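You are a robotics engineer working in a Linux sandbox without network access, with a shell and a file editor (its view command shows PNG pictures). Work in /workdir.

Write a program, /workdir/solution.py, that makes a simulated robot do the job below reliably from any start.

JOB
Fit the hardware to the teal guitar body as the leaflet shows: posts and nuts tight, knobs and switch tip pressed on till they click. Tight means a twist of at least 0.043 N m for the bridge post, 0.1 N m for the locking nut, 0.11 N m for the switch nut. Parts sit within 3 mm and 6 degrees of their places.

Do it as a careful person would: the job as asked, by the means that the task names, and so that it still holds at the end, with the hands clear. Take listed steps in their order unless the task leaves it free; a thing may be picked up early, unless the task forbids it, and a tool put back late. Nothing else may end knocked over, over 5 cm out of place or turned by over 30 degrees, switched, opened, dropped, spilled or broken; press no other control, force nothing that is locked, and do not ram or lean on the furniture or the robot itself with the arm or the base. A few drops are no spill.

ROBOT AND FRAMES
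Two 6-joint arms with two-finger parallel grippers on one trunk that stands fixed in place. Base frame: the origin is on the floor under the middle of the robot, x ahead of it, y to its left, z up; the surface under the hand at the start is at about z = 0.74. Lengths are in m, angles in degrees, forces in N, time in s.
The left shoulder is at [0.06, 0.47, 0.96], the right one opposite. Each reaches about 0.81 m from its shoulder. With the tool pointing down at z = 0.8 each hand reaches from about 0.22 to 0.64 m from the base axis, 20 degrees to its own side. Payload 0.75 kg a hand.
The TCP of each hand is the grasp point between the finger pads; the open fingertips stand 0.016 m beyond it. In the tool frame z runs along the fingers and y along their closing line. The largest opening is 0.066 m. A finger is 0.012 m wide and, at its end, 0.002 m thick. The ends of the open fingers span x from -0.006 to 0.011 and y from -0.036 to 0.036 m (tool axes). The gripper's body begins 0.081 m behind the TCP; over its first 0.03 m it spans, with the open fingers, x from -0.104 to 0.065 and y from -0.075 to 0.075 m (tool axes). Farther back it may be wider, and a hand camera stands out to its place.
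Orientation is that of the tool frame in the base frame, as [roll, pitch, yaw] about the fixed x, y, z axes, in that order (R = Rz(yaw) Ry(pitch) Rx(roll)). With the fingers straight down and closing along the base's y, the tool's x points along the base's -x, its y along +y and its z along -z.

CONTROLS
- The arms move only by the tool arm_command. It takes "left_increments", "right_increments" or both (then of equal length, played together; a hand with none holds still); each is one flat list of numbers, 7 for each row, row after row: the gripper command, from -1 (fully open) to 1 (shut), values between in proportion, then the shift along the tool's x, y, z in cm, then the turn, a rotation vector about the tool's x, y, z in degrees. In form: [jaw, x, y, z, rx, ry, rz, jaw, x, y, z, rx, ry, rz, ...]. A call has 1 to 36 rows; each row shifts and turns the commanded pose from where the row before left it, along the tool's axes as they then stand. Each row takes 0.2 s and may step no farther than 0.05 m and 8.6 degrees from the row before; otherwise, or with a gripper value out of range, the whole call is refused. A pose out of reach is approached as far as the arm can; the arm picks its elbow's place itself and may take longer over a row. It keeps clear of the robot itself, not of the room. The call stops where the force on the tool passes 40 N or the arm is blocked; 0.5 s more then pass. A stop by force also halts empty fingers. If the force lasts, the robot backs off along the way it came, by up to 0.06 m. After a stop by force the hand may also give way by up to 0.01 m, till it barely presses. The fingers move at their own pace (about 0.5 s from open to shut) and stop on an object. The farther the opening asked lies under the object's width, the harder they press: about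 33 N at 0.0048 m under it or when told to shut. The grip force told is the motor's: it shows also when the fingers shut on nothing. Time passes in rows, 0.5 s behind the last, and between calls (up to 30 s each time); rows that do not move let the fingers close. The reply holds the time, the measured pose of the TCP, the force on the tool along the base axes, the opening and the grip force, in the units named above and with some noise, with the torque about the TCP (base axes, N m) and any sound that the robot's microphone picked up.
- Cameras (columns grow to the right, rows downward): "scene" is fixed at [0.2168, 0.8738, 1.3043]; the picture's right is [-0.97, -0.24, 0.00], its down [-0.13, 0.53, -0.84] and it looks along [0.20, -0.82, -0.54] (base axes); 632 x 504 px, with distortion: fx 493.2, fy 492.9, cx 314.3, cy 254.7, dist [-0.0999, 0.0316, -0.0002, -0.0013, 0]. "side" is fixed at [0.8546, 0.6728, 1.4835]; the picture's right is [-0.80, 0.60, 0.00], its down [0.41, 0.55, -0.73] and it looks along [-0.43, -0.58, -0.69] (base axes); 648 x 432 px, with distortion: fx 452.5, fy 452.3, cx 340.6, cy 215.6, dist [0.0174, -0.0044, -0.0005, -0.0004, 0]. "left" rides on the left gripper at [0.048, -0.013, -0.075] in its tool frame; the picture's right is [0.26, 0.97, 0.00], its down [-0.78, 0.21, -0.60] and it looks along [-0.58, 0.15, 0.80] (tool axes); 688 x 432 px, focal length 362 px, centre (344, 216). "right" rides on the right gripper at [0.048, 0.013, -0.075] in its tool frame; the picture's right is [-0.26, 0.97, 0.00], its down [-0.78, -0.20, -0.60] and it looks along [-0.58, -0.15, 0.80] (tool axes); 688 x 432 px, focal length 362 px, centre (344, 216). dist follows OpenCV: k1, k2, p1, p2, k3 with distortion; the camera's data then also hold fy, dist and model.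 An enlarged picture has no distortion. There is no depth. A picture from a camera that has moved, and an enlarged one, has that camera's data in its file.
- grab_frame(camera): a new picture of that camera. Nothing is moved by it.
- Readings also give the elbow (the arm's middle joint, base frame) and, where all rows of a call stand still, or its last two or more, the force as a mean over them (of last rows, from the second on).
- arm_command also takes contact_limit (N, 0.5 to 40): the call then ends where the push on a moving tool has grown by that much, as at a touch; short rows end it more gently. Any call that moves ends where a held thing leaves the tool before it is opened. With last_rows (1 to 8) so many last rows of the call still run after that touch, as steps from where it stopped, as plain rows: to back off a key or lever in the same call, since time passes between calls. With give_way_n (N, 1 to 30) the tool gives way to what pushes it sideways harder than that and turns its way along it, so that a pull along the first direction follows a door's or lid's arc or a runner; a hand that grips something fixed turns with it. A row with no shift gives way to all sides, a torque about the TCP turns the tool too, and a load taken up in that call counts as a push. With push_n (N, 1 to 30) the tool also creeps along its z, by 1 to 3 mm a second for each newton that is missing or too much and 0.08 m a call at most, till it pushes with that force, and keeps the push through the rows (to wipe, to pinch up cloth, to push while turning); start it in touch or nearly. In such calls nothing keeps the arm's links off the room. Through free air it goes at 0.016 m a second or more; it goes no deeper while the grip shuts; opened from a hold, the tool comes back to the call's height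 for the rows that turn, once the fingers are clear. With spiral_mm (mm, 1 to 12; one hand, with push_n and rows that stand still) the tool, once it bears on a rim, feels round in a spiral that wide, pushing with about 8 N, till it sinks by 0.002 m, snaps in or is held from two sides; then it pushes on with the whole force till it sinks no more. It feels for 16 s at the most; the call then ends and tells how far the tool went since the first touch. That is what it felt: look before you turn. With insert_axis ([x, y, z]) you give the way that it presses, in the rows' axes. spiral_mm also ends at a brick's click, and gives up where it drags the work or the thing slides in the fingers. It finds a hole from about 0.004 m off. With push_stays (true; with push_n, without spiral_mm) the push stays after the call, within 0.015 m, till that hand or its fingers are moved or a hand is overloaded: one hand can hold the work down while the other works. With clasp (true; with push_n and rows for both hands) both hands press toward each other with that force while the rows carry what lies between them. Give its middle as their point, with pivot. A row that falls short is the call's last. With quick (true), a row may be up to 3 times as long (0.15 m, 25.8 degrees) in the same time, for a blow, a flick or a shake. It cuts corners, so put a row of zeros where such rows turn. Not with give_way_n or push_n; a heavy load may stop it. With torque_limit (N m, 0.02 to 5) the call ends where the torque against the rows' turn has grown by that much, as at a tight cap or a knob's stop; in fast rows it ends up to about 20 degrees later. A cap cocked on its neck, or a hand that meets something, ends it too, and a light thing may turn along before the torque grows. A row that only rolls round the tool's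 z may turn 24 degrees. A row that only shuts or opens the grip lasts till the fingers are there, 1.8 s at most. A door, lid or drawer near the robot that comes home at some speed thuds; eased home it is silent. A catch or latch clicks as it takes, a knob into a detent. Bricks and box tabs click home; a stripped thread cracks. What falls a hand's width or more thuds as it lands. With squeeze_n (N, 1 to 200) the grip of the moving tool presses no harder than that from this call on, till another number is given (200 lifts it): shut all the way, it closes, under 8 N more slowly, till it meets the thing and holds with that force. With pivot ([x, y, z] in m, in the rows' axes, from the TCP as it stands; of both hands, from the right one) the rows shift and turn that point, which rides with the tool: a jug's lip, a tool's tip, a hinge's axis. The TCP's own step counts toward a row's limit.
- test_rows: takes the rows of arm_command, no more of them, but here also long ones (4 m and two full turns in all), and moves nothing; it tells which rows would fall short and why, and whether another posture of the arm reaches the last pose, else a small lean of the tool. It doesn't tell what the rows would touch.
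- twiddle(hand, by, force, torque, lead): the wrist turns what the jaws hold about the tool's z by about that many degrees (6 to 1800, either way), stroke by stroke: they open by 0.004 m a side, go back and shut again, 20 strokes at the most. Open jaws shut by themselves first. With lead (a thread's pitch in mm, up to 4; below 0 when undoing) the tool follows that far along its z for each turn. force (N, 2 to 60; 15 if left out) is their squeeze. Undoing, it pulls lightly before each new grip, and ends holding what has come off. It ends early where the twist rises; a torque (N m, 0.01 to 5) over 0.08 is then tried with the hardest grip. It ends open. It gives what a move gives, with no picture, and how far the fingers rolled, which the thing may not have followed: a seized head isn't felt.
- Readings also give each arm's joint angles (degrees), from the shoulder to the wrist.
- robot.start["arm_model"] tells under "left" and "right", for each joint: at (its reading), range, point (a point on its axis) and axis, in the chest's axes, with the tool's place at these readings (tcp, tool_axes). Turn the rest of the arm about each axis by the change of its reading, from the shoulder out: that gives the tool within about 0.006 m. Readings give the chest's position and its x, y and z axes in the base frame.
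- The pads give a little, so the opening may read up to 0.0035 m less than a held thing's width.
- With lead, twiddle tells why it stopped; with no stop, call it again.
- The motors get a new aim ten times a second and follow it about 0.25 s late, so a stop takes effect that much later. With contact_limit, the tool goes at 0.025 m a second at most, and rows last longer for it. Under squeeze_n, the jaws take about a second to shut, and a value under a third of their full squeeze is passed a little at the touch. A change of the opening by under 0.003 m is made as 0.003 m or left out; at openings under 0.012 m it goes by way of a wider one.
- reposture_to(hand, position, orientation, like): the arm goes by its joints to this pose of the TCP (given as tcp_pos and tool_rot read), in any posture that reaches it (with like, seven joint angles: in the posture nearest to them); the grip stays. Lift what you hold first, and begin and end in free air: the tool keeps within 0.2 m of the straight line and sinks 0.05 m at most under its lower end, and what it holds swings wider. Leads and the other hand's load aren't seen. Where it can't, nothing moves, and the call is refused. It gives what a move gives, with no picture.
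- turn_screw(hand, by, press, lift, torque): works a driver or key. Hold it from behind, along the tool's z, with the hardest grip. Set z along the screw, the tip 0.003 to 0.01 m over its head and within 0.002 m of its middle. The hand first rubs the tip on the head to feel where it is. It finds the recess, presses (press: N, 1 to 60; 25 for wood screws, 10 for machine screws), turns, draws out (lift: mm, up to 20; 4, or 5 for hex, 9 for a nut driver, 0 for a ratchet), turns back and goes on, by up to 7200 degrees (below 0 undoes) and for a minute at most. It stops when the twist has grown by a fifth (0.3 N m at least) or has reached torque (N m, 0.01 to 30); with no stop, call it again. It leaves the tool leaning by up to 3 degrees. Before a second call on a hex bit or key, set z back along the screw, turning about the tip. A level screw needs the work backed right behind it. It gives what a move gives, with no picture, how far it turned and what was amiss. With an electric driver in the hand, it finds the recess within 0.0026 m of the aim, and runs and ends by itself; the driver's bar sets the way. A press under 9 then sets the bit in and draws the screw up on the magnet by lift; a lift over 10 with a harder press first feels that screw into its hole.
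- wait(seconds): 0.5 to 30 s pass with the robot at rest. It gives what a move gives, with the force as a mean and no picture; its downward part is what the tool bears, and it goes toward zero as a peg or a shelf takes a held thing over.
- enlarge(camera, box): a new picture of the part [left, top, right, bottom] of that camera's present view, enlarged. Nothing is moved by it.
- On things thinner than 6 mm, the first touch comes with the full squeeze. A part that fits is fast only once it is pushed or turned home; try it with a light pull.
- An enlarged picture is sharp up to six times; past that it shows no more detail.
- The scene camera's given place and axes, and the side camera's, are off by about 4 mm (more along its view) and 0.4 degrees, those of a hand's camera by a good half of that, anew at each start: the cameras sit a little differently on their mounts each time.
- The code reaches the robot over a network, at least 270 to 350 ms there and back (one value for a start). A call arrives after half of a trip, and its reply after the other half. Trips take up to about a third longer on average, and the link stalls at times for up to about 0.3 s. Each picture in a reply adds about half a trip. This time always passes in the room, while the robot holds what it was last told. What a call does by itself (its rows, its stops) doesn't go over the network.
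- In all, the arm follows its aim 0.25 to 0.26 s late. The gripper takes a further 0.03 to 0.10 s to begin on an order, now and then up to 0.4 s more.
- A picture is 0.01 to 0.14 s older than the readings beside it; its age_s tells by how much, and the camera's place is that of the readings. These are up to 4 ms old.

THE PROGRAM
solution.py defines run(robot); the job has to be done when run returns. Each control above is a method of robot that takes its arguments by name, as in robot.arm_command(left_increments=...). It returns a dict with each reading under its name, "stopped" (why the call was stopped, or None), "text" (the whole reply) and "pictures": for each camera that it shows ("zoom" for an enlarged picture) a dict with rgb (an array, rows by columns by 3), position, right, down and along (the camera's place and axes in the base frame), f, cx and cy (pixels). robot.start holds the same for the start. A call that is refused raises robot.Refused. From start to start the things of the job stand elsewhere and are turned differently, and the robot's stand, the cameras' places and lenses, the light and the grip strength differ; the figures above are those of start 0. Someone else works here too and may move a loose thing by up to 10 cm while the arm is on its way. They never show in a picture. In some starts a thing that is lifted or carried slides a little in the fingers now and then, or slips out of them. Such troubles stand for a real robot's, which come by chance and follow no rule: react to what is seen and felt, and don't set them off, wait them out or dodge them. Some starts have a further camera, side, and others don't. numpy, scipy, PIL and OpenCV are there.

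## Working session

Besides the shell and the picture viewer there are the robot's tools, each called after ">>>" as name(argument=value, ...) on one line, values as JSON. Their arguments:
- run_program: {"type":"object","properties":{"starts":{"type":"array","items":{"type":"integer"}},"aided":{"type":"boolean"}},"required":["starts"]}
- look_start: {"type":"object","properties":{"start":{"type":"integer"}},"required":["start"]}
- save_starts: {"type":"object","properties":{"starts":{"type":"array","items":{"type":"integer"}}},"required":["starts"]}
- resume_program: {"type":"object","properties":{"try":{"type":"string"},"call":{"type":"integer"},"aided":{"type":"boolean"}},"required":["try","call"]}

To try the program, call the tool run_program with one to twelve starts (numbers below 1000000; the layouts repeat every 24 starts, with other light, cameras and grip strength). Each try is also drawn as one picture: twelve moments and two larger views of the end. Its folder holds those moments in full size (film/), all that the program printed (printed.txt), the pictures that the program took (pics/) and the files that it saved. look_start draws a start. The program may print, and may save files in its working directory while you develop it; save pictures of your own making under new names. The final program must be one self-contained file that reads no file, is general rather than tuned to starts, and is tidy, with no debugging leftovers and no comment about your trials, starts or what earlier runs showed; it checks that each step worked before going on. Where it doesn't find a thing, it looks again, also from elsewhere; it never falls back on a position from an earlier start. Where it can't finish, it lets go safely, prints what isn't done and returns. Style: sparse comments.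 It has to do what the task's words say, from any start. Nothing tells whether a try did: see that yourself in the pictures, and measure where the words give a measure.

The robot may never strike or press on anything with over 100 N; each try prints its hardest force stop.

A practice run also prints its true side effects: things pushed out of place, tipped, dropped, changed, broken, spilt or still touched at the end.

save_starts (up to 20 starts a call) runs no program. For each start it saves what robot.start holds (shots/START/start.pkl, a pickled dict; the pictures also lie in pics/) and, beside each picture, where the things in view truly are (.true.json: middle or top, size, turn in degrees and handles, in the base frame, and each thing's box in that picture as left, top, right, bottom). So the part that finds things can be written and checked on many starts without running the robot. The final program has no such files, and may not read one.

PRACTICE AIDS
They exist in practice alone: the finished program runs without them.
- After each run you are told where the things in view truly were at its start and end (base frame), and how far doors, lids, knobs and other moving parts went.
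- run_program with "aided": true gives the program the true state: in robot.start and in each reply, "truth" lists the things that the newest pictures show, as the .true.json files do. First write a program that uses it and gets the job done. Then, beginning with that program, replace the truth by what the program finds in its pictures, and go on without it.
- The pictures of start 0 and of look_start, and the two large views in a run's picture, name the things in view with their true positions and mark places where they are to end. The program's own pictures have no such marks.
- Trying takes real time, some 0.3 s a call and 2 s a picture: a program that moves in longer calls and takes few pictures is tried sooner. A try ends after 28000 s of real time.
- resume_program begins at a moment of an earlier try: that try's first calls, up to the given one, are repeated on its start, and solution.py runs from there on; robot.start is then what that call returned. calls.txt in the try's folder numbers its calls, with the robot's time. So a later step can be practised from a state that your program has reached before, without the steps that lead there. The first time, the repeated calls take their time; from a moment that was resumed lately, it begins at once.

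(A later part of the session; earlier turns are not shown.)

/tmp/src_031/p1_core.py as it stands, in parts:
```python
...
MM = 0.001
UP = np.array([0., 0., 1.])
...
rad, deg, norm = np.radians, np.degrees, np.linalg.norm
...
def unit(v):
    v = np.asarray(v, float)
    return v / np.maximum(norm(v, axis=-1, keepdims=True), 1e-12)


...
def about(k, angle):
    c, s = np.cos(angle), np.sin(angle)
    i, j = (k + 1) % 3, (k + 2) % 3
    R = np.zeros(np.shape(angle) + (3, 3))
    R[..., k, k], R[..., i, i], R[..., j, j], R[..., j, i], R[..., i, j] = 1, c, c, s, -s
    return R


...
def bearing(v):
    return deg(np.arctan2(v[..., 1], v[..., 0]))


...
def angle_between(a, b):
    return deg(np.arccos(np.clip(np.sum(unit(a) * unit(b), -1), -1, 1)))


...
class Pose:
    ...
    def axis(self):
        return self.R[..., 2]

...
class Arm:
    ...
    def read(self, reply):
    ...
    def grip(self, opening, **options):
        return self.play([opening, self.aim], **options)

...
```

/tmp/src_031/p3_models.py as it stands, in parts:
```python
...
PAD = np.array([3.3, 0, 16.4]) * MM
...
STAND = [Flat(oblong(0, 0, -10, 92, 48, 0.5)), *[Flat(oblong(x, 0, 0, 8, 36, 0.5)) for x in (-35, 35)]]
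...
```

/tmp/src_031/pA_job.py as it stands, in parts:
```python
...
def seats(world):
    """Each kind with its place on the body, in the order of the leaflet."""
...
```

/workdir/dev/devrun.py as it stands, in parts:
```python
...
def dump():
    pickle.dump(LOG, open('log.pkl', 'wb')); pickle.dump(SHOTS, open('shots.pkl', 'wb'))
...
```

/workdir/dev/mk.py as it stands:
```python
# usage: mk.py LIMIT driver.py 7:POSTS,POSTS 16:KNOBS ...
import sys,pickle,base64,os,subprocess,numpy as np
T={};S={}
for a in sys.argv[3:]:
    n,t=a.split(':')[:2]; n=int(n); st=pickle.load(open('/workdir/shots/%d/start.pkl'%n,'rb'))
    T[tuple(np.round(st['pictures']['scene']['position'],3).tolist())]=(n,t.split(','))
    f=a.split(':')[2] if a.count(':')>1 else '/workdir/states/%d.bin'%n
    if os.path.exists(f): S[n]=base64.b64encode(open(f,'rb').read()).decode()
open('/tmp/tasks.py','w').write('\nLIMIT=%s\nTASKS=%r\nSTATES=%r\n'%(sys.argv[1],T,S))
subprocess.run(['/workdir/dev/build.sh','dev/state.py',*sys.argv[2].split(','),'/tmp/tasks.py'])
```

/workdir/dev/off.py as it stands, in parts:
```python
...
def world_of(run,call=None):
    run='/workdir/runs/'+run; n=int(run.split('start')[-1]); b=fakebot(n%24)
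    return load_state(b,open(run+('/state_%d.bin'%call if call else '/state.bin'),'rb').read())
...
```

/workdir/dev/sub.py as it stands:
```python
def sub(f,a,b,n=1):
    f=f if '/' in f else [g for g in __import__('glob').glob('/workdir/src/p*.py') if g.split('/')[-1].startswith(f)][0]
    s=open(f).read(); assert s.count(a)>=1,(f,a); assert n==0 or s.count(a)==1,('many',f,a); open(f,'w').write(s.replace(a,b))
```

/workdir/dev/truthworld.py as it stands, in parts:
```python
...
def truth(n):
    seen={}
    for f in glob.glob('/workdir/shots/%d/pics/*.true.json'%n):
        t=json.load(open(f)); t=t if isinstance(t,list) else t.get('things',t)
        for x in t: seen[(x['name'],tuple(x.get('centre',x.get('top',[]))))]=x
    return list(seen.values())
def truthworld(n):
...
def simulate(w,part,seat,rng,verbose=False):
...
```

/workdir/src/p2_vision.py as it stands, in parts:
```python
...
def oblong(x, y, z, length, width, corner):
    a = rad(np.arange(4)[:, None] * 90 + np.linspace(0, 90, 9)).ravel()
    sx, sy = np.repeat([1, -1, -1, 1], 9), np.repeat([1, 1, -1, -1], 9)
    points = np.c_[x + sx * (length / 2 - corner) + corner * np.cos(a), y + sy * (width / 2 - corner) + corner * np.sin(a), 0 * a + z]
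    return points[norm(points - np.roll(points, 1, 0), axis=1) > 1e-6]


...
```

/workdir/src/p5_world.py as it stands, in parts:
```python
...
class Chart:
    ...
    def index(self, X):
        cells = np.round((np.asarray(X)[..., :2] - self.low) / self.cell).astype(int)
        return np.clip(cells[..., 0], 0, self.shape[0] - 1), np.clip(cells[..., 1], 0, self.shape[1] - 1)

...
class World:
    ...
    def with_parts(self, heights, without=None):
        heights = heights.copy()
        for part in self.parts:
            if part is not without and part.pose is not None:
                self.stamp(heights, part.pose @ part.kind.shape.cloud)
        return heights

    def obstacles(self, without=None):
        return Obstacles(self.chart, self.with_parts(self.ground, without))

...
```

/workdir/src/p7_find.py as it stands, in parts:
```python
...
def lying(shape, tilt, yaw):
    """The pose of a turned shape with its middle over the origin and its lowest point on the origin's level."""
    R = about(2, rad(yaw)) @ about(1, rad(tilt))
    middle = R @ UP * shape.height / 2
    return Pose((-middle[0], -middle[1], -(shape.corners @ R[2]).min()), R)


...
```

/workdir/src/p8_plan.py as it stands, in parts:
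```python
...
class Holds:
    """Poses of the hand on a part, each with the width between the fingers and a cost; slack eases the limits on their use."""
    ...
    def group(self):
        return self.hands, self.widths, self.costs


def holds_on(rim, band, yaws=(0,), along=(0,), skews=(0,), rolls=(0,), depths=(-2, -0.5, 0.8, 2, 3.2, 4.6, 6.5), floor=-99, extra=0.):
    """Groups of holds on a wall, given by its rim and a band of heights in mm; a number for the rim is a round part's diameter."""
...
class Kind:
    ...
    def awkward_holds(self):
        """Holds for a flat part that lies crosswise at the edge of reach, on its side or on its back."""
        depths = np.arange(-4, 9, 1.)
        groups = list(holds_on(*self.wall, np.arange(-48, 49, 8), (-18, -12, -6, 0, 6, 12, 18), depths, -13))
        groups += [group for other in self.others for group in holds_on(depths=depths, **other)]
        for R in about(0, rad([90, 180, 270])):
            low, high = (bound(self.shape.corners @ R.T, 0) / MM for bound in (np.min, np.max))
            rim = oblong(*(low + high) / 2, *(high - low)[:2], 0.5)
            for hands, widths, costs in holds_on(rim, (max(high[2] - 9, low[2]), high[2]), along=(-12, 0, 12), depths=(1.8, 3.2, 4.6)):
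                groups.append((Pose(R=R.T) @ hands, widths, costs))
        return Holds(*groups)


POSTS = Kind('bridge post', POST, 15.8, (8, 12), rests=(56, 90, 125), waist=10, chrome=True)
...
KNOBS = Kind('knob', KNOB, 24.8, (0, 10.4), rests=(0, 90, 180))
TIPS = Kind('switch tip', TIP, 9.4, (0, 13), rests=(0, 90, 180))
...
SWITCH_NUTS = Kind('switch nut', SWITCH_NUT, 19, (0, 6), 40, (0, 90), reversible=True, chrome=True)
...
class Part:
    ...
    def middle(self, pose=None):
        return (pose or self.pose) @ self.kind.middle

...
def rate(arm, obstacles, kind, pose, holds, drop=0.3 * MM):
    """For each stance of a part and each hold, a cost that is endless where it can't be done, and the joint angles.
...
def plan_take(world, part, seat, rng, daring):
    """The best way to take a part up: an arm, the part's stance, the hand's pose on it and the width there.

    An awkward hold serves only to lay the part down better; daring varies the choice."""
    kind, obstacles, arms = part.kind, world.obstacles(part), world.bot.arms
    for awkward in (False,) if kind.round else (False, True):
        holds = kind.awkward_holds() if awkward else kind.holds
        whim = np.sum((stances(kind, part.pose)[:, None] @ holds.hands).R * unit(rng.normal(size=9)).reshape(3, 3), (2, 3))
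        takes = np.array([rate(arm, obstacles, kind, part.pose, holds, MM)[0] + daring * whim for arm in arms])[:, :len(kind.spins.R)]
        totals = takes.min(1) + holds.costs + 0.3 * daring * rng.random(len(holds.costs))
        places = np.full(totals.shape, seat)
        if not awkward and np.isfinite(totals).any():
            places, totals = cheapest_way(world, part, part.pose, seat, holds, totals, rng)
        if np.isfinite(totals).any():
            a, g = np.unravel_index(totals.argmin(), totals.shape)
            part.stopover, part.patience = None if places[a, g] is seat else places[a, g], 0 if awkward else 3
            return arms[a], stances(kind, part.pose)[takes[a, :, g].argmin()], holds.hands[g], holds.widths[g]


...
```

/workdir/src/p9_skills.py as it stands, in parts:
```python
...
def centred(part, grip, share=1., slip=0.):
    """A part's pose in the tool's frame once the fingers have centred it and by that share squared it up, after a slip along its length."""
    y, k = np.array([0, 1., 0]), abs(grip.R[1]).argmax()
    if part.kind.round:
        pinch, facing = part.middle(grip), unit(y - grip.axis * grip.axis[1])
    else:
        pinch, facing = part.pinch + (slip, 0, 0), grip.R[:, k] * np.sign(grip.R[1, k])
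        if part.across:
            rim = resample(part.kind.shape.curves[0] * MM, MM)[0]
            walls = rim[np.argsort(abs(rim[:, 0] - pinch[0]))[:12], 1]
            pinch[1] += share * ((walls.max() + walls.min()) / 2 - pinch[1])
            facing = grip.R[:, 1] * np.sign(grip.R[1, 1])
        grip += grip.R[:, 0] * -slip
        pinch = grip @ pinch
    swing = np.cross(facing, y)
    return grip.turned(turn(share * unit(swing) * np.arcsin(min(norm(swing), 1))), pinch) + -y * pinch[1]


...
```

View /workdir/pics/t.png

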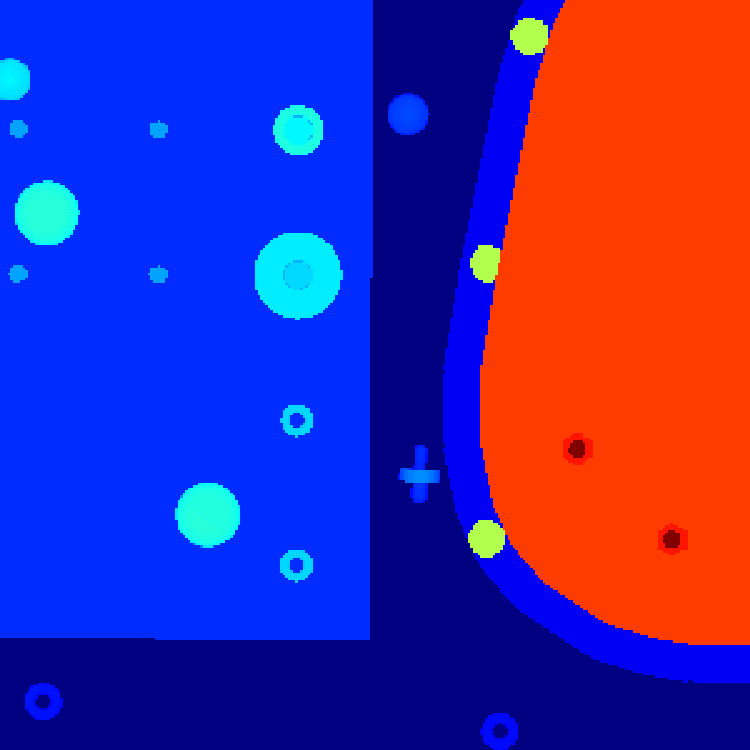

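```bash
cd /workdir && cat > /tmp/e.py <<'EOF'
exec(open('/workdir/dev/sub.py').read())
sub('p8','''        """Holds for a flat part that lies crosswise at the edge of reach, on its side or on its back."""
        depths = np.arange(-4, 9, 1.)
''','''        """Holds for a part that lies in a tight spot, crosswise at the edge of reach, on its side or on its back."""
        depths, length = np.arange(-4, 9, 1.), self.shape.height / MM
        if self.round:
            hands, widths, costs = next(holds_on(oblong(0, -length / 2, 0, 6, length, 0.5), (-2, 2), depths=(3.2, 4.6, 6.5)))
            return Holds(self.holds.group(), (Pose(R=about(0, -np.pi / 2)) @ hands, widths, costs), slack=6)
''')
sub('p8',"for awkward in (False,) if kind.round else (False, True):","for awkward in (False, True):")
sub('p9','''    if part.kind.round:
        pinch, facing = part.middle(grip), unit(y - grip.axis * grip.axis[1])
''','''    if part.kind.round:
        lengthwise = grip.axis * grip.axis[1]
        pinch, facing = part.middle(grip), unit(lengthwise if k == 2 else y - lengthwise)
''')
EOF
python /tmp/e.py; cat > /tmp/a.py <<'EOF'
exec(open('/workdir/dev/truthworld.py').read().split("if __name__")[0])
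w=world_of('031_start28'); rng=np.random.default_rng(0)
part=[p for p in w.parts if p.kind is POSTS][1]
kind,seat=next(seats(w))
H=POSTS.awkward_holds(); print(len(H.costs), H.hands[-1].p/MM,H.hands[-1].R, H.widths[-1], H.hands[-1]@PAD/MM)
for arm in w.bot.arms:
    c=rate(arm,w.obstacles(part),kind,part.pose,H,MM)[0].min(0); print(np.isfinite(c[:len(POSTS.holds.costs)]).sum(),np.isfinite(c[len(POSTS.holds.costs):]).sum(),c.min())
print(simulate(w,part,seat,rng))
EOF
OMP_NUM_THREADS=1 python /tmp/a.py
```

```text
755 [-4.67  9.33 11.  ] [[-0.71  0.    0.71]
 [-0.71  0.   -0.71]
 [-0.   -1.   -0.  ]] 0.022 [ 4.6 -4.6 11. ]
0 39 0.17904914585625792
0 0 inf
['l lean8 roll-90 skew0 w22.0 at[-0. -3. 11.] room22 -> NO PLACE 0+0s laid [409. 148. 797.] tilt90 lean0 room34 3s', 'l lean15 roll0 skew0 w15.8 at[1. 0. 7.] room25 -> SEAT 0+0s lean15']
```

```bash
cd /workdir && cat dev/wide.py; cat dev/dry.py | head -60; cat dev/build.sh; ls dev
```

```text
exec(open('/workdir/dev/off.py').read())
def wides(run,call=None,name='survey',lo=0,hi=1e9):
    w=world_of(run,call); P=[p for p in shots('/workdir/runs/'+run,[name]) if abs(p.f-362)<3 and lo<=p.call<=hi]
    for p in P: p.arm=getattr(w.bot,p.side); p.arm.place_picture(p)
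    return w,P
def crop(p,X,half=40,k=4,gamma=.7):
    u,v=np.round(p.project(X)).astype(int); im=cv2.getRectSubPix(np.ascontiguousarray(p.rgb[:,:,::-1]),(2*half,2*half),(float(u),float(v)))
    im=cv2.resize(im,None,fx=k,fy=k,interpolation=cv2.INTER_CUBIC); im=np.uint8(255*(im/255)**gamma); cv2.putText(im,'%d'%p.i,(3,14),0,.5,(0,255,255),1); return im
# kinematic dry run of solution.py: dry.py START
import sys,os,pickle,numpy as np
os.makedirs('/tmp/dry%s'%sys.argv[1],exist_ok=True); os.chdir('/tmp/dry%s'%sys.argv[1])
exec(compile(open('/workdir/solution.py').read(),'/workdir/solution.py','exec'))
class Robot:
    class Refused(Exception): pass
    def __init__(s,n):
        s.start=pickle.load(open('/workdir/shots/%d/start.pkl'%n,'rb')); s.t=0; s.b=Bot(s); s.open={'left':.066,'right':.066}
        s.cmd={a.side:a.forward(a.q) for a in s.b.arms}
    def settle(s,a):
        aim=a.inverse(s.cmd[a.side]); d,u=a.lags(a.q); a.q=aim-np.clip(aim-a.q,d,u)
    def reply(s,stopped=None,text=''):
        r=dict(clock=s.t,stopped=stopped,text=text)
        for a in s.b.arms:
            P=a.forward(a.q); k=a.side+'_'
            r.update({k+'joint angles':np.insert(deg(a.q),2,0),k+'tool_rot':Rotation.from_matrix(P.R).as_euler('xyz',degrees=True),k+'tcp_pos':P.p,k+'opening':s.open[a.side],k+'grip_force':0,k+'contact_force':[0,0,0],k+'torque':[0,0,.25 if CUR[0] and (CUR[0].turned or 0)>1650 else .05]})
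        return r
    def arm_command(s,**k):
        for a in s.b.arms:
            for row in np.reshape(k.get(a.side+'_increments',[]),(-1,7)):
                s.cmd[a.side]=s.cmd[a.side]@Pose(row[1:4]/100,turn(rad(row[4:]))); s.settle(a); s.t+=.2
                s.open[a.side]=(1-row[0])/2*.066 or CUR[0].width
        s.t+=.9; return s.reply('torque' if 'torque_limit' in k and np.random.rand()<.3 else None,'heard: snap' if CUR[0] and CUR[0].kind in (KNOBS,TIPS) and np.random.rand()<.3 else '')
    def reposture_to(s,hand,position,orientation,like):
        s.cmd[hand]=Pose(position,Rotation.from_euler('xyz',orientation,degrees=True).as_matrix()); s.settle(getattr(s.b,hand)); s.t+=1.2; return s.reply()
    def pic(s,camera):
        a=getattr(s.b,camera); P=a.forward(a.q)@a.lens; s.t+=.55
        return dict(rgb=np.random.randint(100,110,(432,688,3)).astype(np.uint8),position=P.p,right=P.R[:,0],down=P.R[:,1],along=P.R[:,2],f=1000,cx=344,cy=216)
    def grab_frame(s,camera): return dict(pictures={camera:s.pic(camera)})
    def enlarge(s,camera,box): return dict(pictures={'zoom':s.pic(camera)})
CUR=[None]; plan0=plan_take; fit00=fit; TQ=[0]
def plan_take(w,part,*a): CUR[0]=part; return plan0(w,part,*a)
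def fit(p,shape,pose,*a,**k): fit00(p,shape,pose,*a,**k); return pose,.8,1.
def slide(p,shape,pose,*a): return 1,pose
st0=start_thread
def start_thread(w,arm,*a): st0(w,arm,*a); return 90
run(Robot(int(sys.argv[1])))
#!/bin/bash
cd /workdir; cat src/p*.py dev/devrun.py "$@" > solution.py; python -m py_compile solution.py && wc -l solution.py
ba.py
base0.py
build.sh
core.py
crude.py
devrun.py
dry.py
e1.py
e2.py
e3.py
e4.py
evalset.py
fiterr.py
kin.py
l.py
lg.sh
load.py
mk.py
mkguess.py
mkset.py
mont.py
off.py
ortho.py
ov.py
picks.py
plantest.py
shape.py
state.py
sub.py
tr.py
truthworld.py
wide.py
x1.py
x2.py
x3.py
x4.py
```

```bash
cd /workdir && cat > dev/stress.py <<'EOF'
# stress.py seed n run... : random placements, offline planner
exec(open('/workdir/dev/truthworld.py').read().split("if __name__")[0])
rng=np.random.default_rng(int(sys.argv[1])); N=int(sys.argv[2])
def random_pose(w,part,where):
    k=part.kind; H=w.with_parts(w.ground,part)
    for _ in range(3000):
        X=(w.mat.p+rng.uniform((-.2,-.075,0),(.27,.22,0))) if where=='mat' else w.body.p+rng.uniform((-.2,-.3,0),(.2,.2,0))
        pose=lying(k.shape,rng.choice(k.rests),rng.uniform(0,360)) if k.round else Pose(R=about(2,rad(rng.uniform(0,360))))
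        pose=pose+np.r_[X[:2],0]; at=w.chart.index(pose@k.shape.cloud)
        if H[at].max()-w.floor[at].min()<2.5*MM and H[at].max()-w.floor[at].max()<MM: return pose+UP*float(w.floor[at].max())
for run in sys.argv[3:]:
    for rep in range(N):
        w=world_of(run); n=0
        for step in range(20):
            kind,seat=next(itertools.islice(seats(w),step,None))
            part=[p for p in w.parts if p.kind is kind and not p.fitted][0]
            where='as found' if rep==0 and part.pose is not None else 'mat' if kind.round and rng.random()<.6 else 'body'
            if where!='as found': part.pose=random_pose(w,part,where)
            p0=part.pose; t=time.time(); out=simulate(w,part,seat,rng)
            ok='SEAT' in out[-1]
            if not ok or len(out)>3: print('FAIL' if not ok else 'long',run,where,kind.name,'at',np.round(part.middle(p0)/MM),'mat',np.round((part.middle(p0)-w.mat.p)/MM),'body',np.round((part.middle(p0)-w.body.p)/MM),'tilt %.0f yaw %.0f'%(angle_between(p0.axis,UP),bearing(p0.R[:,0])),' | '.join(out),flush=True)
            if not ok: pickle.dump((run,step,p0.p,p0.R),open('/tmp/fail_%s_%d_%d.pkl'%(run,rep,step),'wb'))
            for a in w.bot.arms: a.held=None
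        print('done',run,rep,flush=True)
EOF
cat > dev/sv.py <<'EOF'
# sv.py RUN: survey against truth
exec(open('/workdir/dev/off.py').read())
import re
NAME={'covered pickup':'pickup'}
for d in sorted(glob.glob('/workdir/runs/%s_start*'%sys.argv[1])):
    run=d.split('/')[-1]; n=int(run.split('start')[-1])
    try: w=world_of(run)
    except Exception as e: print(run,'NO STATE',open(d+'/out.txt').read()[-300:]); continue
    T=truth(n); out=[]
    for p in w.parts:
        if p.pose is None: out.append('MISSING '+p.kind.name); continue
        c=[t for t in T if p.kind.name.split()[-1] in t['name'] and (p.kind.name!='pickup' or 'ring' not in t['name'])]
        if p.kind in (SWITCH_NUTS,TIPS) or not c: 
            if p.kind is TIPS: out.append('tip%s'%np.round((p.middle()-w.mat.p)/MM).astype(int))
            continue
        e=min(norm((p.middle()-t['centre'])[:2]) for t in c)
        if e>7*MM and not (p.kind is KNOBS): out.append('OFF %s %.0f'%(p.kind.name,e/MM))
        if e>7*MM and p.kind is KNOBS: out.append('knob%s'%np.round((p.middle()-w.mat.p)/MM).astype(int))
    t=re.findall(r'\[(\d+) (\d+)s\] finger guard',open(d+'/out.txt').read())
    print(run,n%24,t[:1],'stand' if w.stand else 'NO STAND',' '.join(out))
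EOF
python dev/mk.py 1 dev/x3.py; (OMP_NUM_THREADS=1 nohup python dev/stress.py 1 3 031_start28 031_start31 031_start33 031_start34 031_start40 031_start41 031_start42 031_start43 031_start61 031_start63 031_start69 031_start71 > /tmp/stress1.txt 2>&1 &) ; OMP_NUM_THREADS=1 python dev/sv.py 031
```

```text
2719 solution.py
031_start28 4 [('211', '336')] stand knob[ 25 100   8] knob[256  76  -3] knob[-57 183  -3] tip[251  27  -5]
031_start31 7 [('209', '318')] stand OFF pickup ring 8 OFF tailpiece 8 OFF bridge 8 knob[-26  44   8] knob[153  53   4] tip[-23 138   4]
031_start33 9 [('207', '328')] stand knob[91 36  8] knob[-153    3    3] tip[-17 113   5]
031_start34 10 [('206', '345')] stand OFF finger guard 9 MISSING tailpiece OFF bridge post 8 OFF bridge post 321 OFF spacer 8 OFF spacer 8 OFF locking nut 9 OFF locking nut 90 knob[94 76  8] knob[188  -9  -2] knob[-34  85   8] tip[133  72   5] OFF switch washer 7
031_start40 16 [('255', '453')] stand OFF pickup 7 MISSING tailpiece MISSING locking nut knob[113  46   7] knob[-182   78   -2] tip[188 -14  -5]
031_start41 17 [('232', '426')] stand knob[83 60  6] knob[-180  -86   -3] tip[-115  -40   -5]
031_start42 18 [('210', '331')] stand knob[-179   67   -1] knob[-158  131    3] tip[117  95   3]
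031_start43 19 [('211', '355')] stand OFF spacer 318 knob[-182 -100   -2] knob[233   7  -3] tip[123  72   4]
031_start61 13 [('208', '327')] stand knob[-181  -16   -3] knob[-159   61   -3] tip[-147  156   -5]
031_start63 15 [('267', '489')] stand OFF finger guard 7 MISSING locking nut knob[-185  142   -2] knob[112 134   6] tip[179  35  -5]
031_start69 21 [('213', '332')] stand MISSING tailpiece knob[-169  -46   -3] knob[145 148   4] knob[130  62   8] tip[-115  -27    4]
031_start71 23 [('261', '448')] stand MISSING locking nut knob[-77  69   7] knob[-34  64   8] tip[198  97  -5]
```

>>> run_program(starts=[106,112,115,117,111,119,96,97,98,99,101,102], aided=true)

```text
start 106: the program ran to its end; ended at 431 s after 236 calls; force stops 0; side effects: none; picture: runs/032_start106/film.png
truly, at the start (base frame, m): covered pickup middle [0.406, -0.242, 0.753], turned -21.0 degrees; pickup ring middle [0.512, -0.256, 0.744], turned -98.0 degrees; brass spacer middle [0.314, 0.458, 0.744], turned 121.0 degrees; covered pickup middle [0.423, -0.453, 0.753], turned 164.0 degrees; pickup ring middle [0.488, -0.358, 0.744], turned -105.0 degrees; brass spacer middle [0.574, 0.294, 0.754], turned -116.0 degrees; bridge middle [0.602, -0.441, 0.746], turned -146.0 degrees; tailpiece middle [0.343, -0.41, 0.747], turned 2.0 degrees; switch washer middle [0.485, 0.314, 0.759], turned -90.0 degrees; finger guard middle [0.692, -0.332, 0.755], turned -102.0 degrees; bridge post middle [0.512, 0.4, 0.758], turned -128.0 degrees; locking nut middle [0.486, 0.445, 0.756], turned -30.0 degrees; bridge post middle [0.434, 0.34, 0.758], turned -13.0 degrees; locking nut middle [0.728, 0.301, 0.746], turned 16.0 degrees; control knob middle [0.375, 0.271,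 0.747], turned 14.0 degrees; control knob middle [0.58, 0.388, 0.757], turned 27.0 degrees
truly, at the end (base frame, m): covered pickup middle [0.406, -0.242, 0.753], turned -21.0 degrees; pickup ring middle [0.512, -0.256, 0.744], turned -98.0 degrees; brass spacer middle [0.314, 0.458, 0.744], turned 121.0 degrees; covered pickup middle [0.423, -0.453, 0.753], turned 164.0 degrees; pickup ring middle [0.488, -0.358, 0.744], turned -105.0 degrees; brass spacer middle [0.574, 0.294, 0.754], turned -116.0 degrees; bridge middle [0.602, -0.441, 0.746], turned -146.0 degrees; tailpiece middle [0.343, -0.41, 0.747], turned 2.0 degrees; switch washer middle [0.485, 0.314, 0.759], turned -90.0 degrees; finger guard middle [0.692, -0.332, 0.755], turned -102.0 degrees; bridge post middle [0.512, 0.4, 0.758], turned -128.0 degrees; locking nut middle [0.486, 0.445, 0.756], turned -30.0 degrees; bridge post middle [0.434, 0.34, 0.758], turned -13.0 degrees; locking nut middle [0.728, 0.301, 0.746], turned 16.0 degrees; control knob middle [0.375, 0.271, 0.747], turned 14.0 degrees; control knob middle [0.58, 0.388, 0.757], turned 27.0 degrees

start 112: the program ran to its end; ended at 435 s after 234 calls; force stops 0; side effects: none; picture: runs/032_start112/film.png
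truly, at the start (base frame, m): covered pickup middle [0.525, -0.399, 0.753], turned 22.0 degrees; pickup ring middle [0.493, -0.282, 0.744], turned 117.0 degrees; brass spacer middle [0.344, 0.393, 0.754], turned 101.0 degrees; covered pickup middle [0.403, -0.242, 0.753], turned -170.0 degrees; pickup ring middle [0.334, -0.276, 0.744], turned -174.0 degrees; brass spacer middle [0.382, 0.325, 0.754], turned 14.0 degrees; bridge middle [0.695, -0.33, 0.746], turned -160.0 degrees; tailpiece middle [0.351, -0.44, 0.747], turned -162.0 degrees; switch washer middle [0.485, 0.314, 0.759], turned -90.0 degrees; finger guard middle [0.61, -0.303, 0.755], turned -85.0 degrees; bridge post middle [0.614, 0.439, 0.758], turned -48.0 degrees; locking nut middle [0.325, 0.43, 0.746], turned -177.0 degrees; bridge post middle [0.674, 0.351, 0.748], turned -13.0 degrees; locking nut middle [0.325, 0.303, 0.746], turned -106.0 degrees; control knob middle [0.432, 0.394, 0.757], turned -13.0 degrees; control knob middle [0.588, 0.309, 0.757], turned -30.0 degrees
truly, at the end (base frame, m): covered pickup middle [0.525, -0.399, 0.753], turned 22.0 degrees; pickup ring middle [0.493, -0.282, 0.744], turned 117.0 degrees; brass spacer middle [0.344, 0.393, 0.754], turned 101.0 degrees; covered pickup middle [0.403, -0.242, 0.753], turned -170.0 degrees; pickup ring middle [0.334, -0.276, 0.744], turned -174.0 degrees; brass spacer middle [0.382, 0.325, 0.754], turned 14.0 degrees; bridge middle [0.695, -0.33, 0.746], turned -160.0 degrees; tailpiece middle [0.351, -0.44, 0.747], turned -162.0 degrees; switch washer middle [0.485, 0.314, 0.759], turned -90.0 degrees; finger guard middle [0.61, -0.303, 0.755], turned -85.0 degrees; bridge post middle [0.614, 0.439, 0.758], turned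 -48.0 degrees; locking nut middle [0.325, 0.43, 0.746], turned -177.0 degrees; bridge post middle [0.674, 0.351, 0.748], turned -13.0 degrees; locking nut middle [0.325, 0.303, 0.746], turned -106.0 degrees; control knob middle [0.432, 0.394, 0.757], turned -13.0 degrees; control knob middle [0.588, 0.309, 0.757], turned -30.0 degrees

start 115: the program ran to its end; ended at 600 s after 307 calls; force stops 0; side effects: none; picture: runs/032_start115/film.png
truly, at the start (base frame, m): covered pickup middle [0.371, -0.243, 0.753], turned 82.0 degrees; pickup ring middle [0.494, -0.292, 0.744], turned 28.0 degrees; brass spacer middle [0.445, 0.421, 0.754], turned 52.0 degrees; covered pickup middle [0.34, -0.318, 0.753], turned -82.0 degrees; pickup ring middle [0.726, -0.307, 0.744], turned -162.0 degrees; brass spacer middle [0.314, 0.094, 0.744], turned 55.0 degrees; bridge middle [0.359, -0.456, 0.746], turned 173.0 degrees; tailpiece middle [0.467, -0.463, 0.747], turned 98.0 degrees; switch washer middle [0.485, 0.314, 0.759], turned -90.0 degrees; finger guard middle [0.626, -0.27, 0.755], turned -93.0 degrees; bridge post middle [0.311, 0.278, 0.748], turned -72.0 degrees; locking nut middle [0.571, 0.488, 0.748], turned -17.0 degrees; bridge post middle [0.527, 0.262, 0.748], turned 84.0 degrees; locking nut middle [0.497, 0.43, 0.756], turned -45.0 degrees; control knob middle [0.3, 0.35, 0.747], turned -106.0 degrees; control knob middle [0.299, 0.437, 0.747], turned 100.0 degrees
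truly, at the end (base frame, m): covered pickup middle [0.371, -0.243, 0.753], turned 82.0 degrees; pickup ring middle [0.494, -0.292, 0.744], turned 28.0 degrees; brass spacer middle [0.445, 0.421, 0.754], turned 52.0 degrees; covered pickup middle [0.34, -0.318, 0.753], turned -82.0 degrees; pickup ring middle [0.726, -0.307, 0.744], turned -162.0 degrees; brass spacer middle [0.314, 0.094, 0.744], turned 55.0 degrees; bridge middle [0.359, -0.456, 0.746], turned 173.0 degrees; tailpiece middle [0.467, -0.463, 0.747], turned 98.0 degrees; switch washer middle [0.485, 0.314, 0.759], turned -90.0 degrees; finger guard middle [0.626, -0.27, 0.755], turned -93.0 degrees; bridge post middle [0.311, 0.278, 0.748], turned -72.0 degrees; locking nut middle [0.571, 0.488, 0.748], turned -17.0 degrees; bridge post middle [0.527, 0.262, 0.748], turned 84.0 degrees; locking nut middle [0.497, 0.43, 0.756], turned -45.0 degrees; control knob middle [0.3, 0.35, 0.747], turned -106.0 degrees; control knob middle [0.299, 0.437, 0.747], turned 100.0 degrees

start 117: the program ran to its end; ended at 600 s after 296 calls; force stops 0; side effects: none; picture: runs/032_start117/film.png
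truly, at the start (base frame, m): covered pickup middle [0.565, -0.57, 0.753], turned -164.0 degrees; pickup ring middle [0.423, -0.344, 0.744], turned -100.0 degrees; brass spacer middle [0.523, 0.166, 0.744], turned 7.0 degrees; covered pickup middle [0.319, -0.507, 0.753], turned -78.0 degrees; pickup ring middle [0.361, -0.433, 0.744], turned -100.0 degrees; brass spacer middle [0.396, 0.257, 0.754], turned 35.0 degrees; bridge middle [0.294, -0.336, 0.746], turned 104.0 degrees; tailpiece middle [0.697, -0.386, 0.747], turned -98.0 degrees; switch washer middle [0.435, 0.214, 0.759], turned -90.0 degrees; finger guard middle [0.538, -0.368, 0.755], turned -83.0 degrees; bridge post middle [0.284, 0.364, 0.748], turned -8.0 degrees; locking nut middle [0.7, 0.258, 0.746], turned -146.0 degrees; bridge post middle [0.461, 0.346, 0.758], turned -113.0 degrees; locking nut middle [0.268, 0.237, 0.746], turned 44.0 degrees; control knob middle [0.581, 0.36, 0.753], turned -27.0 degrees; control knob middle [0.267, 0.278, 0.747], turned 10.0 degrees
truly, at the end (base frame, m): covered pickup middle [0.565, -0.57, 0.753], turned -164.0 degrees; pickup ring middle [0.423, -0.344, 0.744], turned -100.0 degrees; brass spacer middle [0.523, 0.166, 0.744], turned 7.0 degrees; covered pickup middle [0.319, -0.507, 0.753], turned -78.0 degrees; pickup ring middle [0.361, -0.433, 0.744], turned -100.0 degrees; brass spacer middle [0.396, 0.257, 0.754], turned 35.0 degrees; bridge middle [0.294, -0.336, 0.746], turned 104.0 degrees; tailpiece middle [0.697, -0.386, 0.747], turned -98.0 degrees; switch washer middle [0.435, 0.214, 0.759], turned -90.0 degrees; finger guard middle [0.538, -0.368, 0.755], turned -83.0 degrees; bridge post middle [0.284, 0.364, 0.748], turned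 -8.0 degrees; locking nut middle [0.7, 0.258, 0.746], turned -146.0 degrees; bridge post middle [0.461, 0.346, 0.758], turned -113.0 degrees; locking nut middle [0.268, 0.237, 0.746], turned 44.0 degrees; control knob middle [0.581, 0.36, 0.753], turned -27.0 degrees; control knob middle [0.267, 0.278, 0.747], turned 10.0 degrees

start 111: the program ran to its end; ended at 471 s after 239 calls; force stops 0; side effects: none; picture: runs/032_start111/film.png
truly, at the start (base frame, m): covered pickup middle [0.392, -0.339, 0.753], turned 78.0 degrees; pickup ring middle [0.506, -0.341, 0.744], turned -91.0 degrees; brass spacer middle [0.524, 0.329, 0.754], turned -3.0 degrees; covered pickup middle [0.402, -0.431, 0.753], turned -4.0 degrees; pickup ring middle [0.499, -0.415, 0.744], turned -88.0 degrees; brass spacer middle [0.312, 0.05, 0.744], turned -78.0 degrees; bridge middle [0.402, -0.57, 0.746], turned 155.0 degrees; tailpiece middle [0.72, -0.375, 0.747], turned 68.0 degrees; switch washer middle [0.485, 0.214, 0.759], turned -90.0 degrees; finger guard middle [0.598, -0.424, 0.755], turned -96.0 degrees; bridge post middle [0.325, 0.287, 0.748], turned 21.0 degrees; locking nut middle [0.593, 0.285, 0.756], turned 74.0 degrees; bridge post middle [0.295, 0.11, 0.748], turned -90.0 degrees; locking nut middle [0.694, 0.141, 0.746], turned -138.0 degrees; control knob middle [0.37, 0.35, 0.757], turned 0.0 degrees; control knob middle [0.428, 0.242, 0.757], turned 114.0 degrees
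truly, at the end (base frame, m): covered pickup middle [0.392, -0.339, 0.753], turned 78.0 degrees; pickup ring middle [0.506, -0.341, 0.744], turned -91.0 degrees; brass spacer middle [0.524, 0.329, 0.754], turned -3.0 degrees; covered pickup middle [0.402, -0.431, 0.753], turned -4.0 degrees; pickup ring middle [0.499, -0.415, 0.744], turned -88.0 degrees; brass spacer middle [0.312, 0.05, 0.744], turned -78.0 degrees; bridge middle [0.402, -0.57, 0.746], turned 155.0 degrees; tailpiece middle [0.72, -0.375, 0.747], turned 68.0 degrees; switch washer middle [0.485, 0.214, 0.759], turned -90.0 degrees; finger guard middle [0.598, -0.424, 0.755], turned -96.0 degrees; bridge post middle [0.325, 0.287, 0.748], turned 21.0 degrees; locking nut middle [0.593, 0.285, 0.756], turned 74.0 degrees; bridge post middle [0.295, 0.11, 0.748], turned -90.0 degrees; locking nut middle [0.694, 0.141, 0.746], turned -138.0 degrees; control knob middle [0.37, 0.35, 0.757], turned 0.0 degrees; control knob middle [0.428, 0.242, 0.757], turned 114.0 degrees

start 119: the program ran to its end; ended at 445 s after 224 calls; force stops 0; side effects: none; picture: runs/032_start119/film.png
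truly, at the start (base frame, m): covered pickup middle [0.369, -0.235, 0.753], turned -91.0 degrees; pickup ring middle [0.471, -0.206, 0.744], turned -103.0 degrees; brass spacer middle [0.561, 0.483, 0.754], turned -177.0 degrees; covered pickup middle [0.38, -0.387, 0.753], turned 7.0 degrees; pickup ring middle [0.463, -0.3, 0.744], turned 92.0 degrees; brass spacer middle [0.597, 0.446, 0.754], turned -147.0 degrees; bridge middle [0.347, -0.305, 0.746], turned 61.0 degrees; tailpiece middle [0.531, -0.378, 0.747], turned 92.0 degrees; switch washer middle [0.485, 0.364, 0.759], turned -90.0 degrees; finger guard middle [0.643, -0.296, 0.755], turned -90.0 degrees; bridge post middle [0.314, 0.348, 0.748], turned 176.0 degrees; locking nut middle [0.729, 0.222, 0.746], turned -5.0 degrees; bridge post middle [0.322, 0.446, 0.747], turned -174.0 degrees; locking nut middle [0.307, 0.394, 0.746], turned 160.0 degrees; control knob middle [0.363, 0.513, 0.753], turned -127.0 degrees; control knob middle [0.402, 0.324, 0.752], turned -44.0 degrees
truly, at the end (base frame, m): covered pickup middle [0.369, -0.235, 0.753], turned -91.0 degrees; pickup ring middle [0.471, -0.206, 0.744], turned -103.0 degrees; brass spacer middle [0.561, 0.483, 0.754], turned -177.0 degrees; covered pickup middle [0.38, -0.387, 0.753], turned 7.0 degrees; pickup ring middle [0.463, -0.3, 0.744], turned 92.0 degrees; brass spacer middle [0.597, 0.446, 0.754], turned -147.0 degrees; bridge middle [0.347, -0.305, 0.746], turned 61.0 degrees; tailpiece middle [0.531, -0.378, 0.747], turned 92.0 degrees; switch washer middle [0.485, 0.364, 0.759], turned -90.0 degrees; finger guard middle [0.643, -0.296, 0.755], turned -90.0 degrees; bridge post middle [0.314, 0.348, 0.748], turned 176.0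 degrees; locking nut middle [0.729, 0.222, 0.746], turned -5.0 degrees; bridge post middle [0.322, 0.446, 0.747], turned -174.0 degrees; locking nut middle [0.307, 0.394, 0.746], turned 160.0 degrees; control knob middle [0.363, 0.513, 0.753], turned -127.0 degrees; control knob middle [0.402, 0.324, 0.752], turned -44.0 degrees

start 96: the program ran to its end; ended at 434 s after 235 calls; force stops 0; side effects: none; picture: runs/032_start96/film.png
truly, at the start (base frame, m): covered pickup middle [0.384, -0.225, 0.753], turned 88.0 degrees; pickup ring middle [0.5, -0.275, 0.744], turned -92.0 degrees; brass spacer middle [0.413, 0.316, 0.754], turned 58.0 degrees; covered pickup middle [0.347, -0.441, 0.753], turned -135.0 degrees; pickup ring middle [0.362, -0.298, 0.744], turned 79.0 degrees; brass spacer middle [0.761, 0.301, 0.744], turned -143.0 degrees; bridge middle [0.536, -0.444, 0.746], turned -96.0 degrees; tailpiece middle [0.436, -0.369, 0.747], turned -93.0 degrees; switch washer middle [0.485, 0.314, 0.759], turned -90.0 degrees; finger guard middle [0.6, -0.34, 0.755], turned -82.0 degrees; bridge post middle [0.389, 0.379, 0.758], turned 133.0 degrees; locking nut middle [0.507, 0.423, 0.756], turned -113.0 degrees; bridge post middle [0.328, 0.289, 0.748], turned 159.0 degrees; locking nut middle [0.606, 0.386, 0.756], turned 37.0 degrees; control knob middle [0.434, 0.398, 0.757], turned 112.0 degrees; control knob middle [0.688, 0.354, 0.747], turned -90.0 degrees
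truly, at the end (base frame, m): covered pickup middle [0.384, -0.225, 0.753], turned 88.0 degrees; pickup ring middle [0.5, -0.275, 0.744], turned -92.0 degrees; brass spacer middle [0.413, 0.316, 0.754], turned 58.0 degrees; covered pickup middle [0.347, -0.441, 0.753], turned -135.0 degrees; pickup ring middle [0.362, -0.298, 0.744], turned 79.0 degrees; brass spacer middle [0.761, 0.301, 0.744], turned -143.0 degrees; bridge middle [0.536, -0.444, 0.746], turned -96.0 degrees; tailpiece middle [0.436, -0.369, 0.747], turned -93.0 degrees; switch washer middle [0.485, 0.314, 0.759], turned -90.0 degrees; finger guard middle [0.6, -0.34, 0.755], turned -82.0 degrees; bridge post middle [0.389, 0.379, 0.758], turned 133.0 degrees; locking nut middle [0.507, 0.423, 0.756], turned -113.0 degrees; bridge post middle [0.328, 0.289, 0.748], turned 159.0 degrees; locking nut middle [0.606, 0.386, 0.756], turned 37.0 degrees; control knob middle [0.434, 0.398, 0.757], turned 112.0 degrees; control knob middle [0.688, 0.354, 0.747], turned -90.0 degrees

start 97: the program ran to its end; ended at 466 s after 236 calls; force stops 0; side effects: none; picture: runs/032_start97/film.png
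truly, at the start (base frame, m): covered pickup middle [0.586, -0.436, 0.753], turned 69.0 degrees; pickup ring middle [0.375, -0.236, 0.744], turned -85.0 degrees; brass spacer middle [0.628, 0.314, 0.754], turned 114.0 degrees; covered pickup middle [0.427, -0.448, 0.753], turned 53.0 degrees; pickup ring middle [0.504, -0.35, 0.744], turned -84.0 degrees; brass spacer middle [0.398, 0.466, 0.744], turned -18.0 degrees; bridge middle [0.361, -0.338, 0.746], turned -170.0 degrees; tailpiece middle [0.698, -0.287, 0.747], turned 34.0 degrees; switch washer middle [0.485, 0.314, 0.759], turned -90.0 degrees; finger guard middle [0.606, -0.274, 0.755], turned -105.0 degrees; bridge post middle [0.662, 0.266, 0.748], turned 143.0 degrees; locking nut middle [0.513, 0.431, 0.756], turned 149.0 degrees; bridge post middle [0.528, 0.394, 0.758], turned 176.0 degrees; locking nut middle [0.586, 0.37, 0.756], turned 130.0 degrees; control knob middle [0.402, 0.421, 0.757], turned -90.0 degrees; control knob middle [0.304, 0.308, 0.747], turned -74.0 degrees
truly, at the end (base frame, m): covered pickup middle [0.586, -0.436, 0.753], turned 69.0 degrees; pickup ring middle [0.375, -0.236, 0.744], turned -85.0 degrees; brass spacer middle [0.628, 0.314, 0.754], turned 114.0 degrees; covered pickup middle [0.427, -0.448, 0.753], turned 53.0 degrees; pickup ring middle [0.504, -0.35, 0.744], turned -84.0 degrees; brass spacer middle [0.398, 0.466, 0.744], turned -18.0 degrees; bridge middle [0.361, -0.338, 0.746], turned -170.0 degrees; tailpiece middle [0.698, -0.287, 0.747], turned 34.0 degrees; switch washer middle [0.485, 0.314, 0.759], turned -90.0 degrees; finger guard middle [0.606, -0.274, 0.755], turned -105.0 degrees; bridge post middle [0.662, 0.266, 0.748], turned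 143.0 degrees; locking nut middle [0.513, 0.431, 0.756], turned 149.0 degrees; bridge post middle [0.528, 0.394, 0.758], turned 176.0 degrees; locking nut middle [0.586, 0.37, 0.756], turned 130.0 degrees; control knob middle [0.402, 0.421, 0.757], turned -90.0 degrees; control knob middle [0.304, 0.308, 0.747], turned -74.0 degrees

start 98: the program ran to its end; ended at 531 s after 258 calls; force stops 0; side effects: none; picture: runs/032_start98/film.png
truly, at the start (base frame, m): covered pickup middle [0.376, -0.269, 0.753], turned 95.0 degrees; pickup ring middle [0.492, -0.255, 0.744], turned -19.0 degrees; brass spacer middle [0.703, 0.215, 0.744], turned -37.0 degrees; covered pickup middle [0.391, -0.339, 0.753], turned -101.0 degrees; pickup ring middle [0.423, -0.466, 0.744], turned 131.0 degrees; brass spacer middle [0.637, 0.275, 0.747], turned -152.0 degrees; bridge middle [0.385, -0.39, 0.746], turned -90.0 degrees; tailpiece middle [0.537, -0.382, 0.747], turned 148.0 degrees; switch washer middle [0.485, 0.314, 0.759], turned -90.0 degrees; finger guard middle [0.625, -0.277, 0.755], turned -101.0 degrees; bridge post middle [0.618, 0.433, 0.758], turned -118.0 degrees; locking nut middle [0.47, 0.354, 0.756], turned 73.0 degrees; bridge post middle [0.684, 0.367, 0.748], turned 18.0 degrees; locking nut middle [0.31, 0.178, 0.746], turned 112.0 degrees; control knob middle [0.503, 0.404, 0.757], turned 129.0 degrees; control knob middle [0.345, 0.435, 0.757], turned -108.0 degrees
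truly, at the end (base frame, m): covered pickup middle [0.376, -0.269, 0.753], turned 95.0 degrees; pickup ring middle [0.492, -0.255, 0.744], turned -19.0 degrees; brass spacer middle [0.703, 0.215, 0.744], turned -37.0 degrees; covered pickup middle [0.391, -0.339, 0.753], turned -101.0 degrees; pickup ring middle [0.423, -0.466, 0.744], turned 131.0 degrees; brass spacer middle [0.637, 0.275, 0.747], turned -152.0 degrees; bridge middle [0.385, -0.39, 0.746], turned -90.0 degrees; tailpiece middle [0.537, -0.382, 0.747], turned 148.0 degrees; switch washer middle [0.485, 0.314, 0.759], turned -90.0 degrees; finger guard middle [0.625, -0.277, 0.755], turned -101.0 degrees; bridge post middle [0.618, 0.433, 0.758], turned -118.0 degrees; locking nut middle [0.47, 0.354, 0.756], turned 73.0 degrees; bridge post middle [0.684, 0.367, 0.748], turned 18.0 degrees; locking nut middle [0.31, 0.178, 0.746], turned 112.0 degrees; control knob middle [0.503, 0.404, 0.757], turned 129.0 degrees; control knob middle [0.345, 0.435, 0.757], turned -108.0 degrees

start 99: the program ran to its end; ended at 427 s after 232 calls; force stops 0; side effects: none; picture: runs/032_start99/film.png
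truly, at the start (base frame, m): covered pickup middle [0.365, -0.476, 0.753], turned 139.0 degrees; pickup ring middle [0.556, -0.412, 0.744], turned -177.0 degrees; brass spacer middle [0.596, 0.273, 0.747], turned 3.0 degrees; covered pickup middle [0.461, -0.466, 0.753], turned 88.0 degrees; pickup ring middle [0.479, -0.294, 0.744], turned 69.0 degrees; brass spacer middle [0.391, 0.419, 0.754], turned 174.0 degrees; bridge middle [0.422, -0.388, 0.746], turned -59.0 degrees; tailpiece middle [0.327, -0.317, 0.747], turned -2.0 degrees; switch washer middle [0.485, 0.314, 0.759], turned -90.0 degrees; finger guard middle [0.703, -0.308, 0.755], turned -122.0 degrees; bridge post middle [0.558, 0.374, 0.758], turned 138.0 degrees; locking nut middle [0.723, 0.293, 0.746], turned -165.0 degrees; bridge post middle [0.648, 0.44, 0.748], turned 47.0 degrees; locking nut middle [0.585, 0.419, 0.756], turned 60.0 degrees; control knob middle [0.312, 0.279, 0.747], turned -79.0 degrees; control knob middle [0.304, 0.402, 0.747], turned -29.0 degrees
truly, at the end (base frame, m): covered pickup middle [0.365, -0.476, 0.753], turned 139.0 degrees; pickup ring middle [0.556, -0.412, 0.744], turned -177.0 degrees; brass spacer middle [0.596, 0.273, 0.747], turned 3.0 degrees; covered pickup middle [0.461, -0.466, 0.753], turned 88.0 degrees; pickup ring middle [0.479, -0.294, 0.744], turned 69.0 degrees; brass spacer middle [0.391, 0.419, 0.754], turned 174.0 degrees; bridge middle [0.422, -0.388, 0.746], turned -59.0 degrees; tailpiece middle [0.327, -0.317, 0.747], turned -2.0 degrees; switch washer middle [0.485, 0.314, 0.759], turned -90.0 degrees; finger guard middle [0.703, -0.308, 0.755], turned -122.0 degrees; bridge post middle [0.558, 0.374, 0.758], turned 138.0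 degrees; locking nut middle [0.723, 0.293, 0.746], turned -165.0 degrees; bridge post middle [0.648, 0.44, 0.748], turned 47.0 degrees; locking nut middle [0.585, 0.419, 0.756], turned 60.0 degrees; control knob middle [0.312, 0.279, 0.747], turned -79.0 degrees; control knob middle [0.304, 0.402, 0.747], turned -29.0 degrees

start 101: the program ran to its end; ended at 444 s after 232 calls; force stops 0; side effects: none; picture: runs/032_start101/film.png
truly, at the start (base frame, m): covered pickup middle [0.378, -0.355, 0.753], turned -163.0 degrees; pickup ring middle [0.509, -0.303, 0.744], turned -78.0 degrees; brass spacer middle [0.447, 0.414, 0.744], turned -71.0 degrees; covered pickup middle [0.538, -0.478, 0.753], turned -26.0 degrees; pickup ring middle [0.506, -0.392, 0.744], turned -94.0 degrees; brass spacer middle [0.559, 0.338, 0.754], turned 119.0 degrees; bridge middle [0.404, -0.505, 0.746], turned 3.0 degrees; tailpiece middle [0.692, -0.43, 0.747], turned 29.0 degrees; switch washer middle [0.485, 0.264, 0.759], turned -90.0 degrees; finger guard middle [0.616, -0.372, 0.755], turned -90.0 degrees; bridge post middle [0.603, 0.368, 0.758], turned 164.0 degrees; locking nut middle [0.705, 0.257, 0.746], turned -58.0 degrees; bridge post middle [0.558, 0.404, 0.758], turned -117.0 degrees; locking nut middle [0.749, 0.281, 0.746], turned 11.0 degrees; control knob middle [0.335, 0.413, 0.753], turned -178.0 degrees; control knob middle [0.299, 0.325, 0.747], turned -173.0 degrees
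truly, at the end (base frame, m): covered pickup middle [0.378, -0.355, 0.753], turned -163.0 degrees; pickup ring middle [0.509, -0.303, 0.744], turned -78.0 degrees; brass spacer middle [0.447, 0.414, 0.744], turned -71.0 degrees; covered pickup middle [0.538, -0.478, 0.753], turned -26.0 degrees; pickup ring middle [0.506, -0.392, 0.744], turned -94.0 degrees; brass spacer middle [0.559, 0.338, 0.754], turned 119.0 degrees; bridge middle [0.404, -0.505, 0.746], turned 3.0 degrees; tailpiece middle [0.692, -0.43, 0.747], turned 29.0 degrees; switch washer middle [0.485, 0.264, 0.759], turned -90.0 degrees; finger guard middle [0.616, -0.372, 0.755], turned -90.0 degrees; bridge post middle [0.603, 0.368, 0.758], turned 164.0 degrees; locking nut middle [0.705, 0.257, 0.746], turned -58.0 degrees; bridge post middle [0.558, 0.404, 0.758], turned -117.0 degrees; locking nut middle [0.749, 0.281, 0.746], turned 11.0 degrees; control knob middle [0.335, 0.413, 0.753], turned -178.0 degrees; control knob middle [0.299, 0.325, 0.747], turned -173.0 degrees

start 102: the program ran to its end; ended at 488 s after 252 calls; force stops 0; side effects: none; picture: runs/032_start102/film.png
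truly, at the start (base frame, m): covered pickup middle [0.336, -0.331, 0.753], turned -42.0 degrees; pickup ring middle [0.693, -0.462, 0.744], turned 8.0 degrees; brass spacer middle [0.312, 0.16, 0.744], turned -69.0 degrees; covered pickup middle [0.453, -0.293, 0.753], turned 13.0 degrees; pickup ring middle [0.503, -0.392, 0.744], turned -82.0 degrees; brass spacer middle [0.314, 0.325, 0.744], turned -102.0 degrees; bridge middle [0.35, -0.435, 0.746], turned 44.0 degrees; tailpiece middle [0.35, -0.535, 0.747], turned -70.0 degrees; switch washer middle [0.485, 0.264, 0.759], turned -90.0 degrees; finger guard middle [0.603, -0.402, 0.755], turned -76.0 degrees; bridge post middle [0.57, 0.339, 0.758], turned -113.0 degrees; locking nut middle [0.446, 0.225, 0.746], turned 115.0 degrees; bridge post middle [0.675, 0.282, 0.748], turned -97.0 degrees; locking nut middle [0.313, 0.413, 0.746], turned 170.0 degrees; control knob middle [0.53, 0.328, 0.757], turned 23.0 degrees; control knob middle [0.638, 0.293, 0.753], turned -89.0 degrees
truly, at the end (base frame, m): covered pickup middle [0.336, -0.331, 0.753], turned -42.0 degrees; pickup ring middle [0.693, -0.462, 0.744], turned 8.0 degrees; brass spacer middle [0.312, 0.16, 0.744], turned -69.0 degrees; covered pickup middle [0.453, -0.293, 0.753], turned 13.0 degrees; pickup ring middle [0.503, -0.392, 0.744], turned -82.0 degrees; brass spacer middle [0.314, 0.325, 0.744], turned -102.0 degrees; bridge middle [0.35, -0.435, 0.746], turned 44.0 degrees; tailpiece middle [0.35, -0.535, 0.747], turned -70.0 degrees; switch washer middle [0.485, 0.264, 0.759], turned -90.0 degrees; finger guard middle [0.603, -0.402, 0.755], turned -76.0 degrees; bridge post middle [0.57, 0.339, 0.758], turned -113.0 degrees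; locking nut middle [0.446, 0.225, 0.746], turned 115.0 degrees; bridge post middle [0.675, 0.282, 0.748], turned -97.0 degrees; locking nut middle [0.313, 0.413, 0.746], turned 170.0 degrees; control knob middle [0.53, 0.328, 0.757], turned 23.0 degrees; control knob middle [0.638, 0.293, 0.753], turned -89.0 degrees
```

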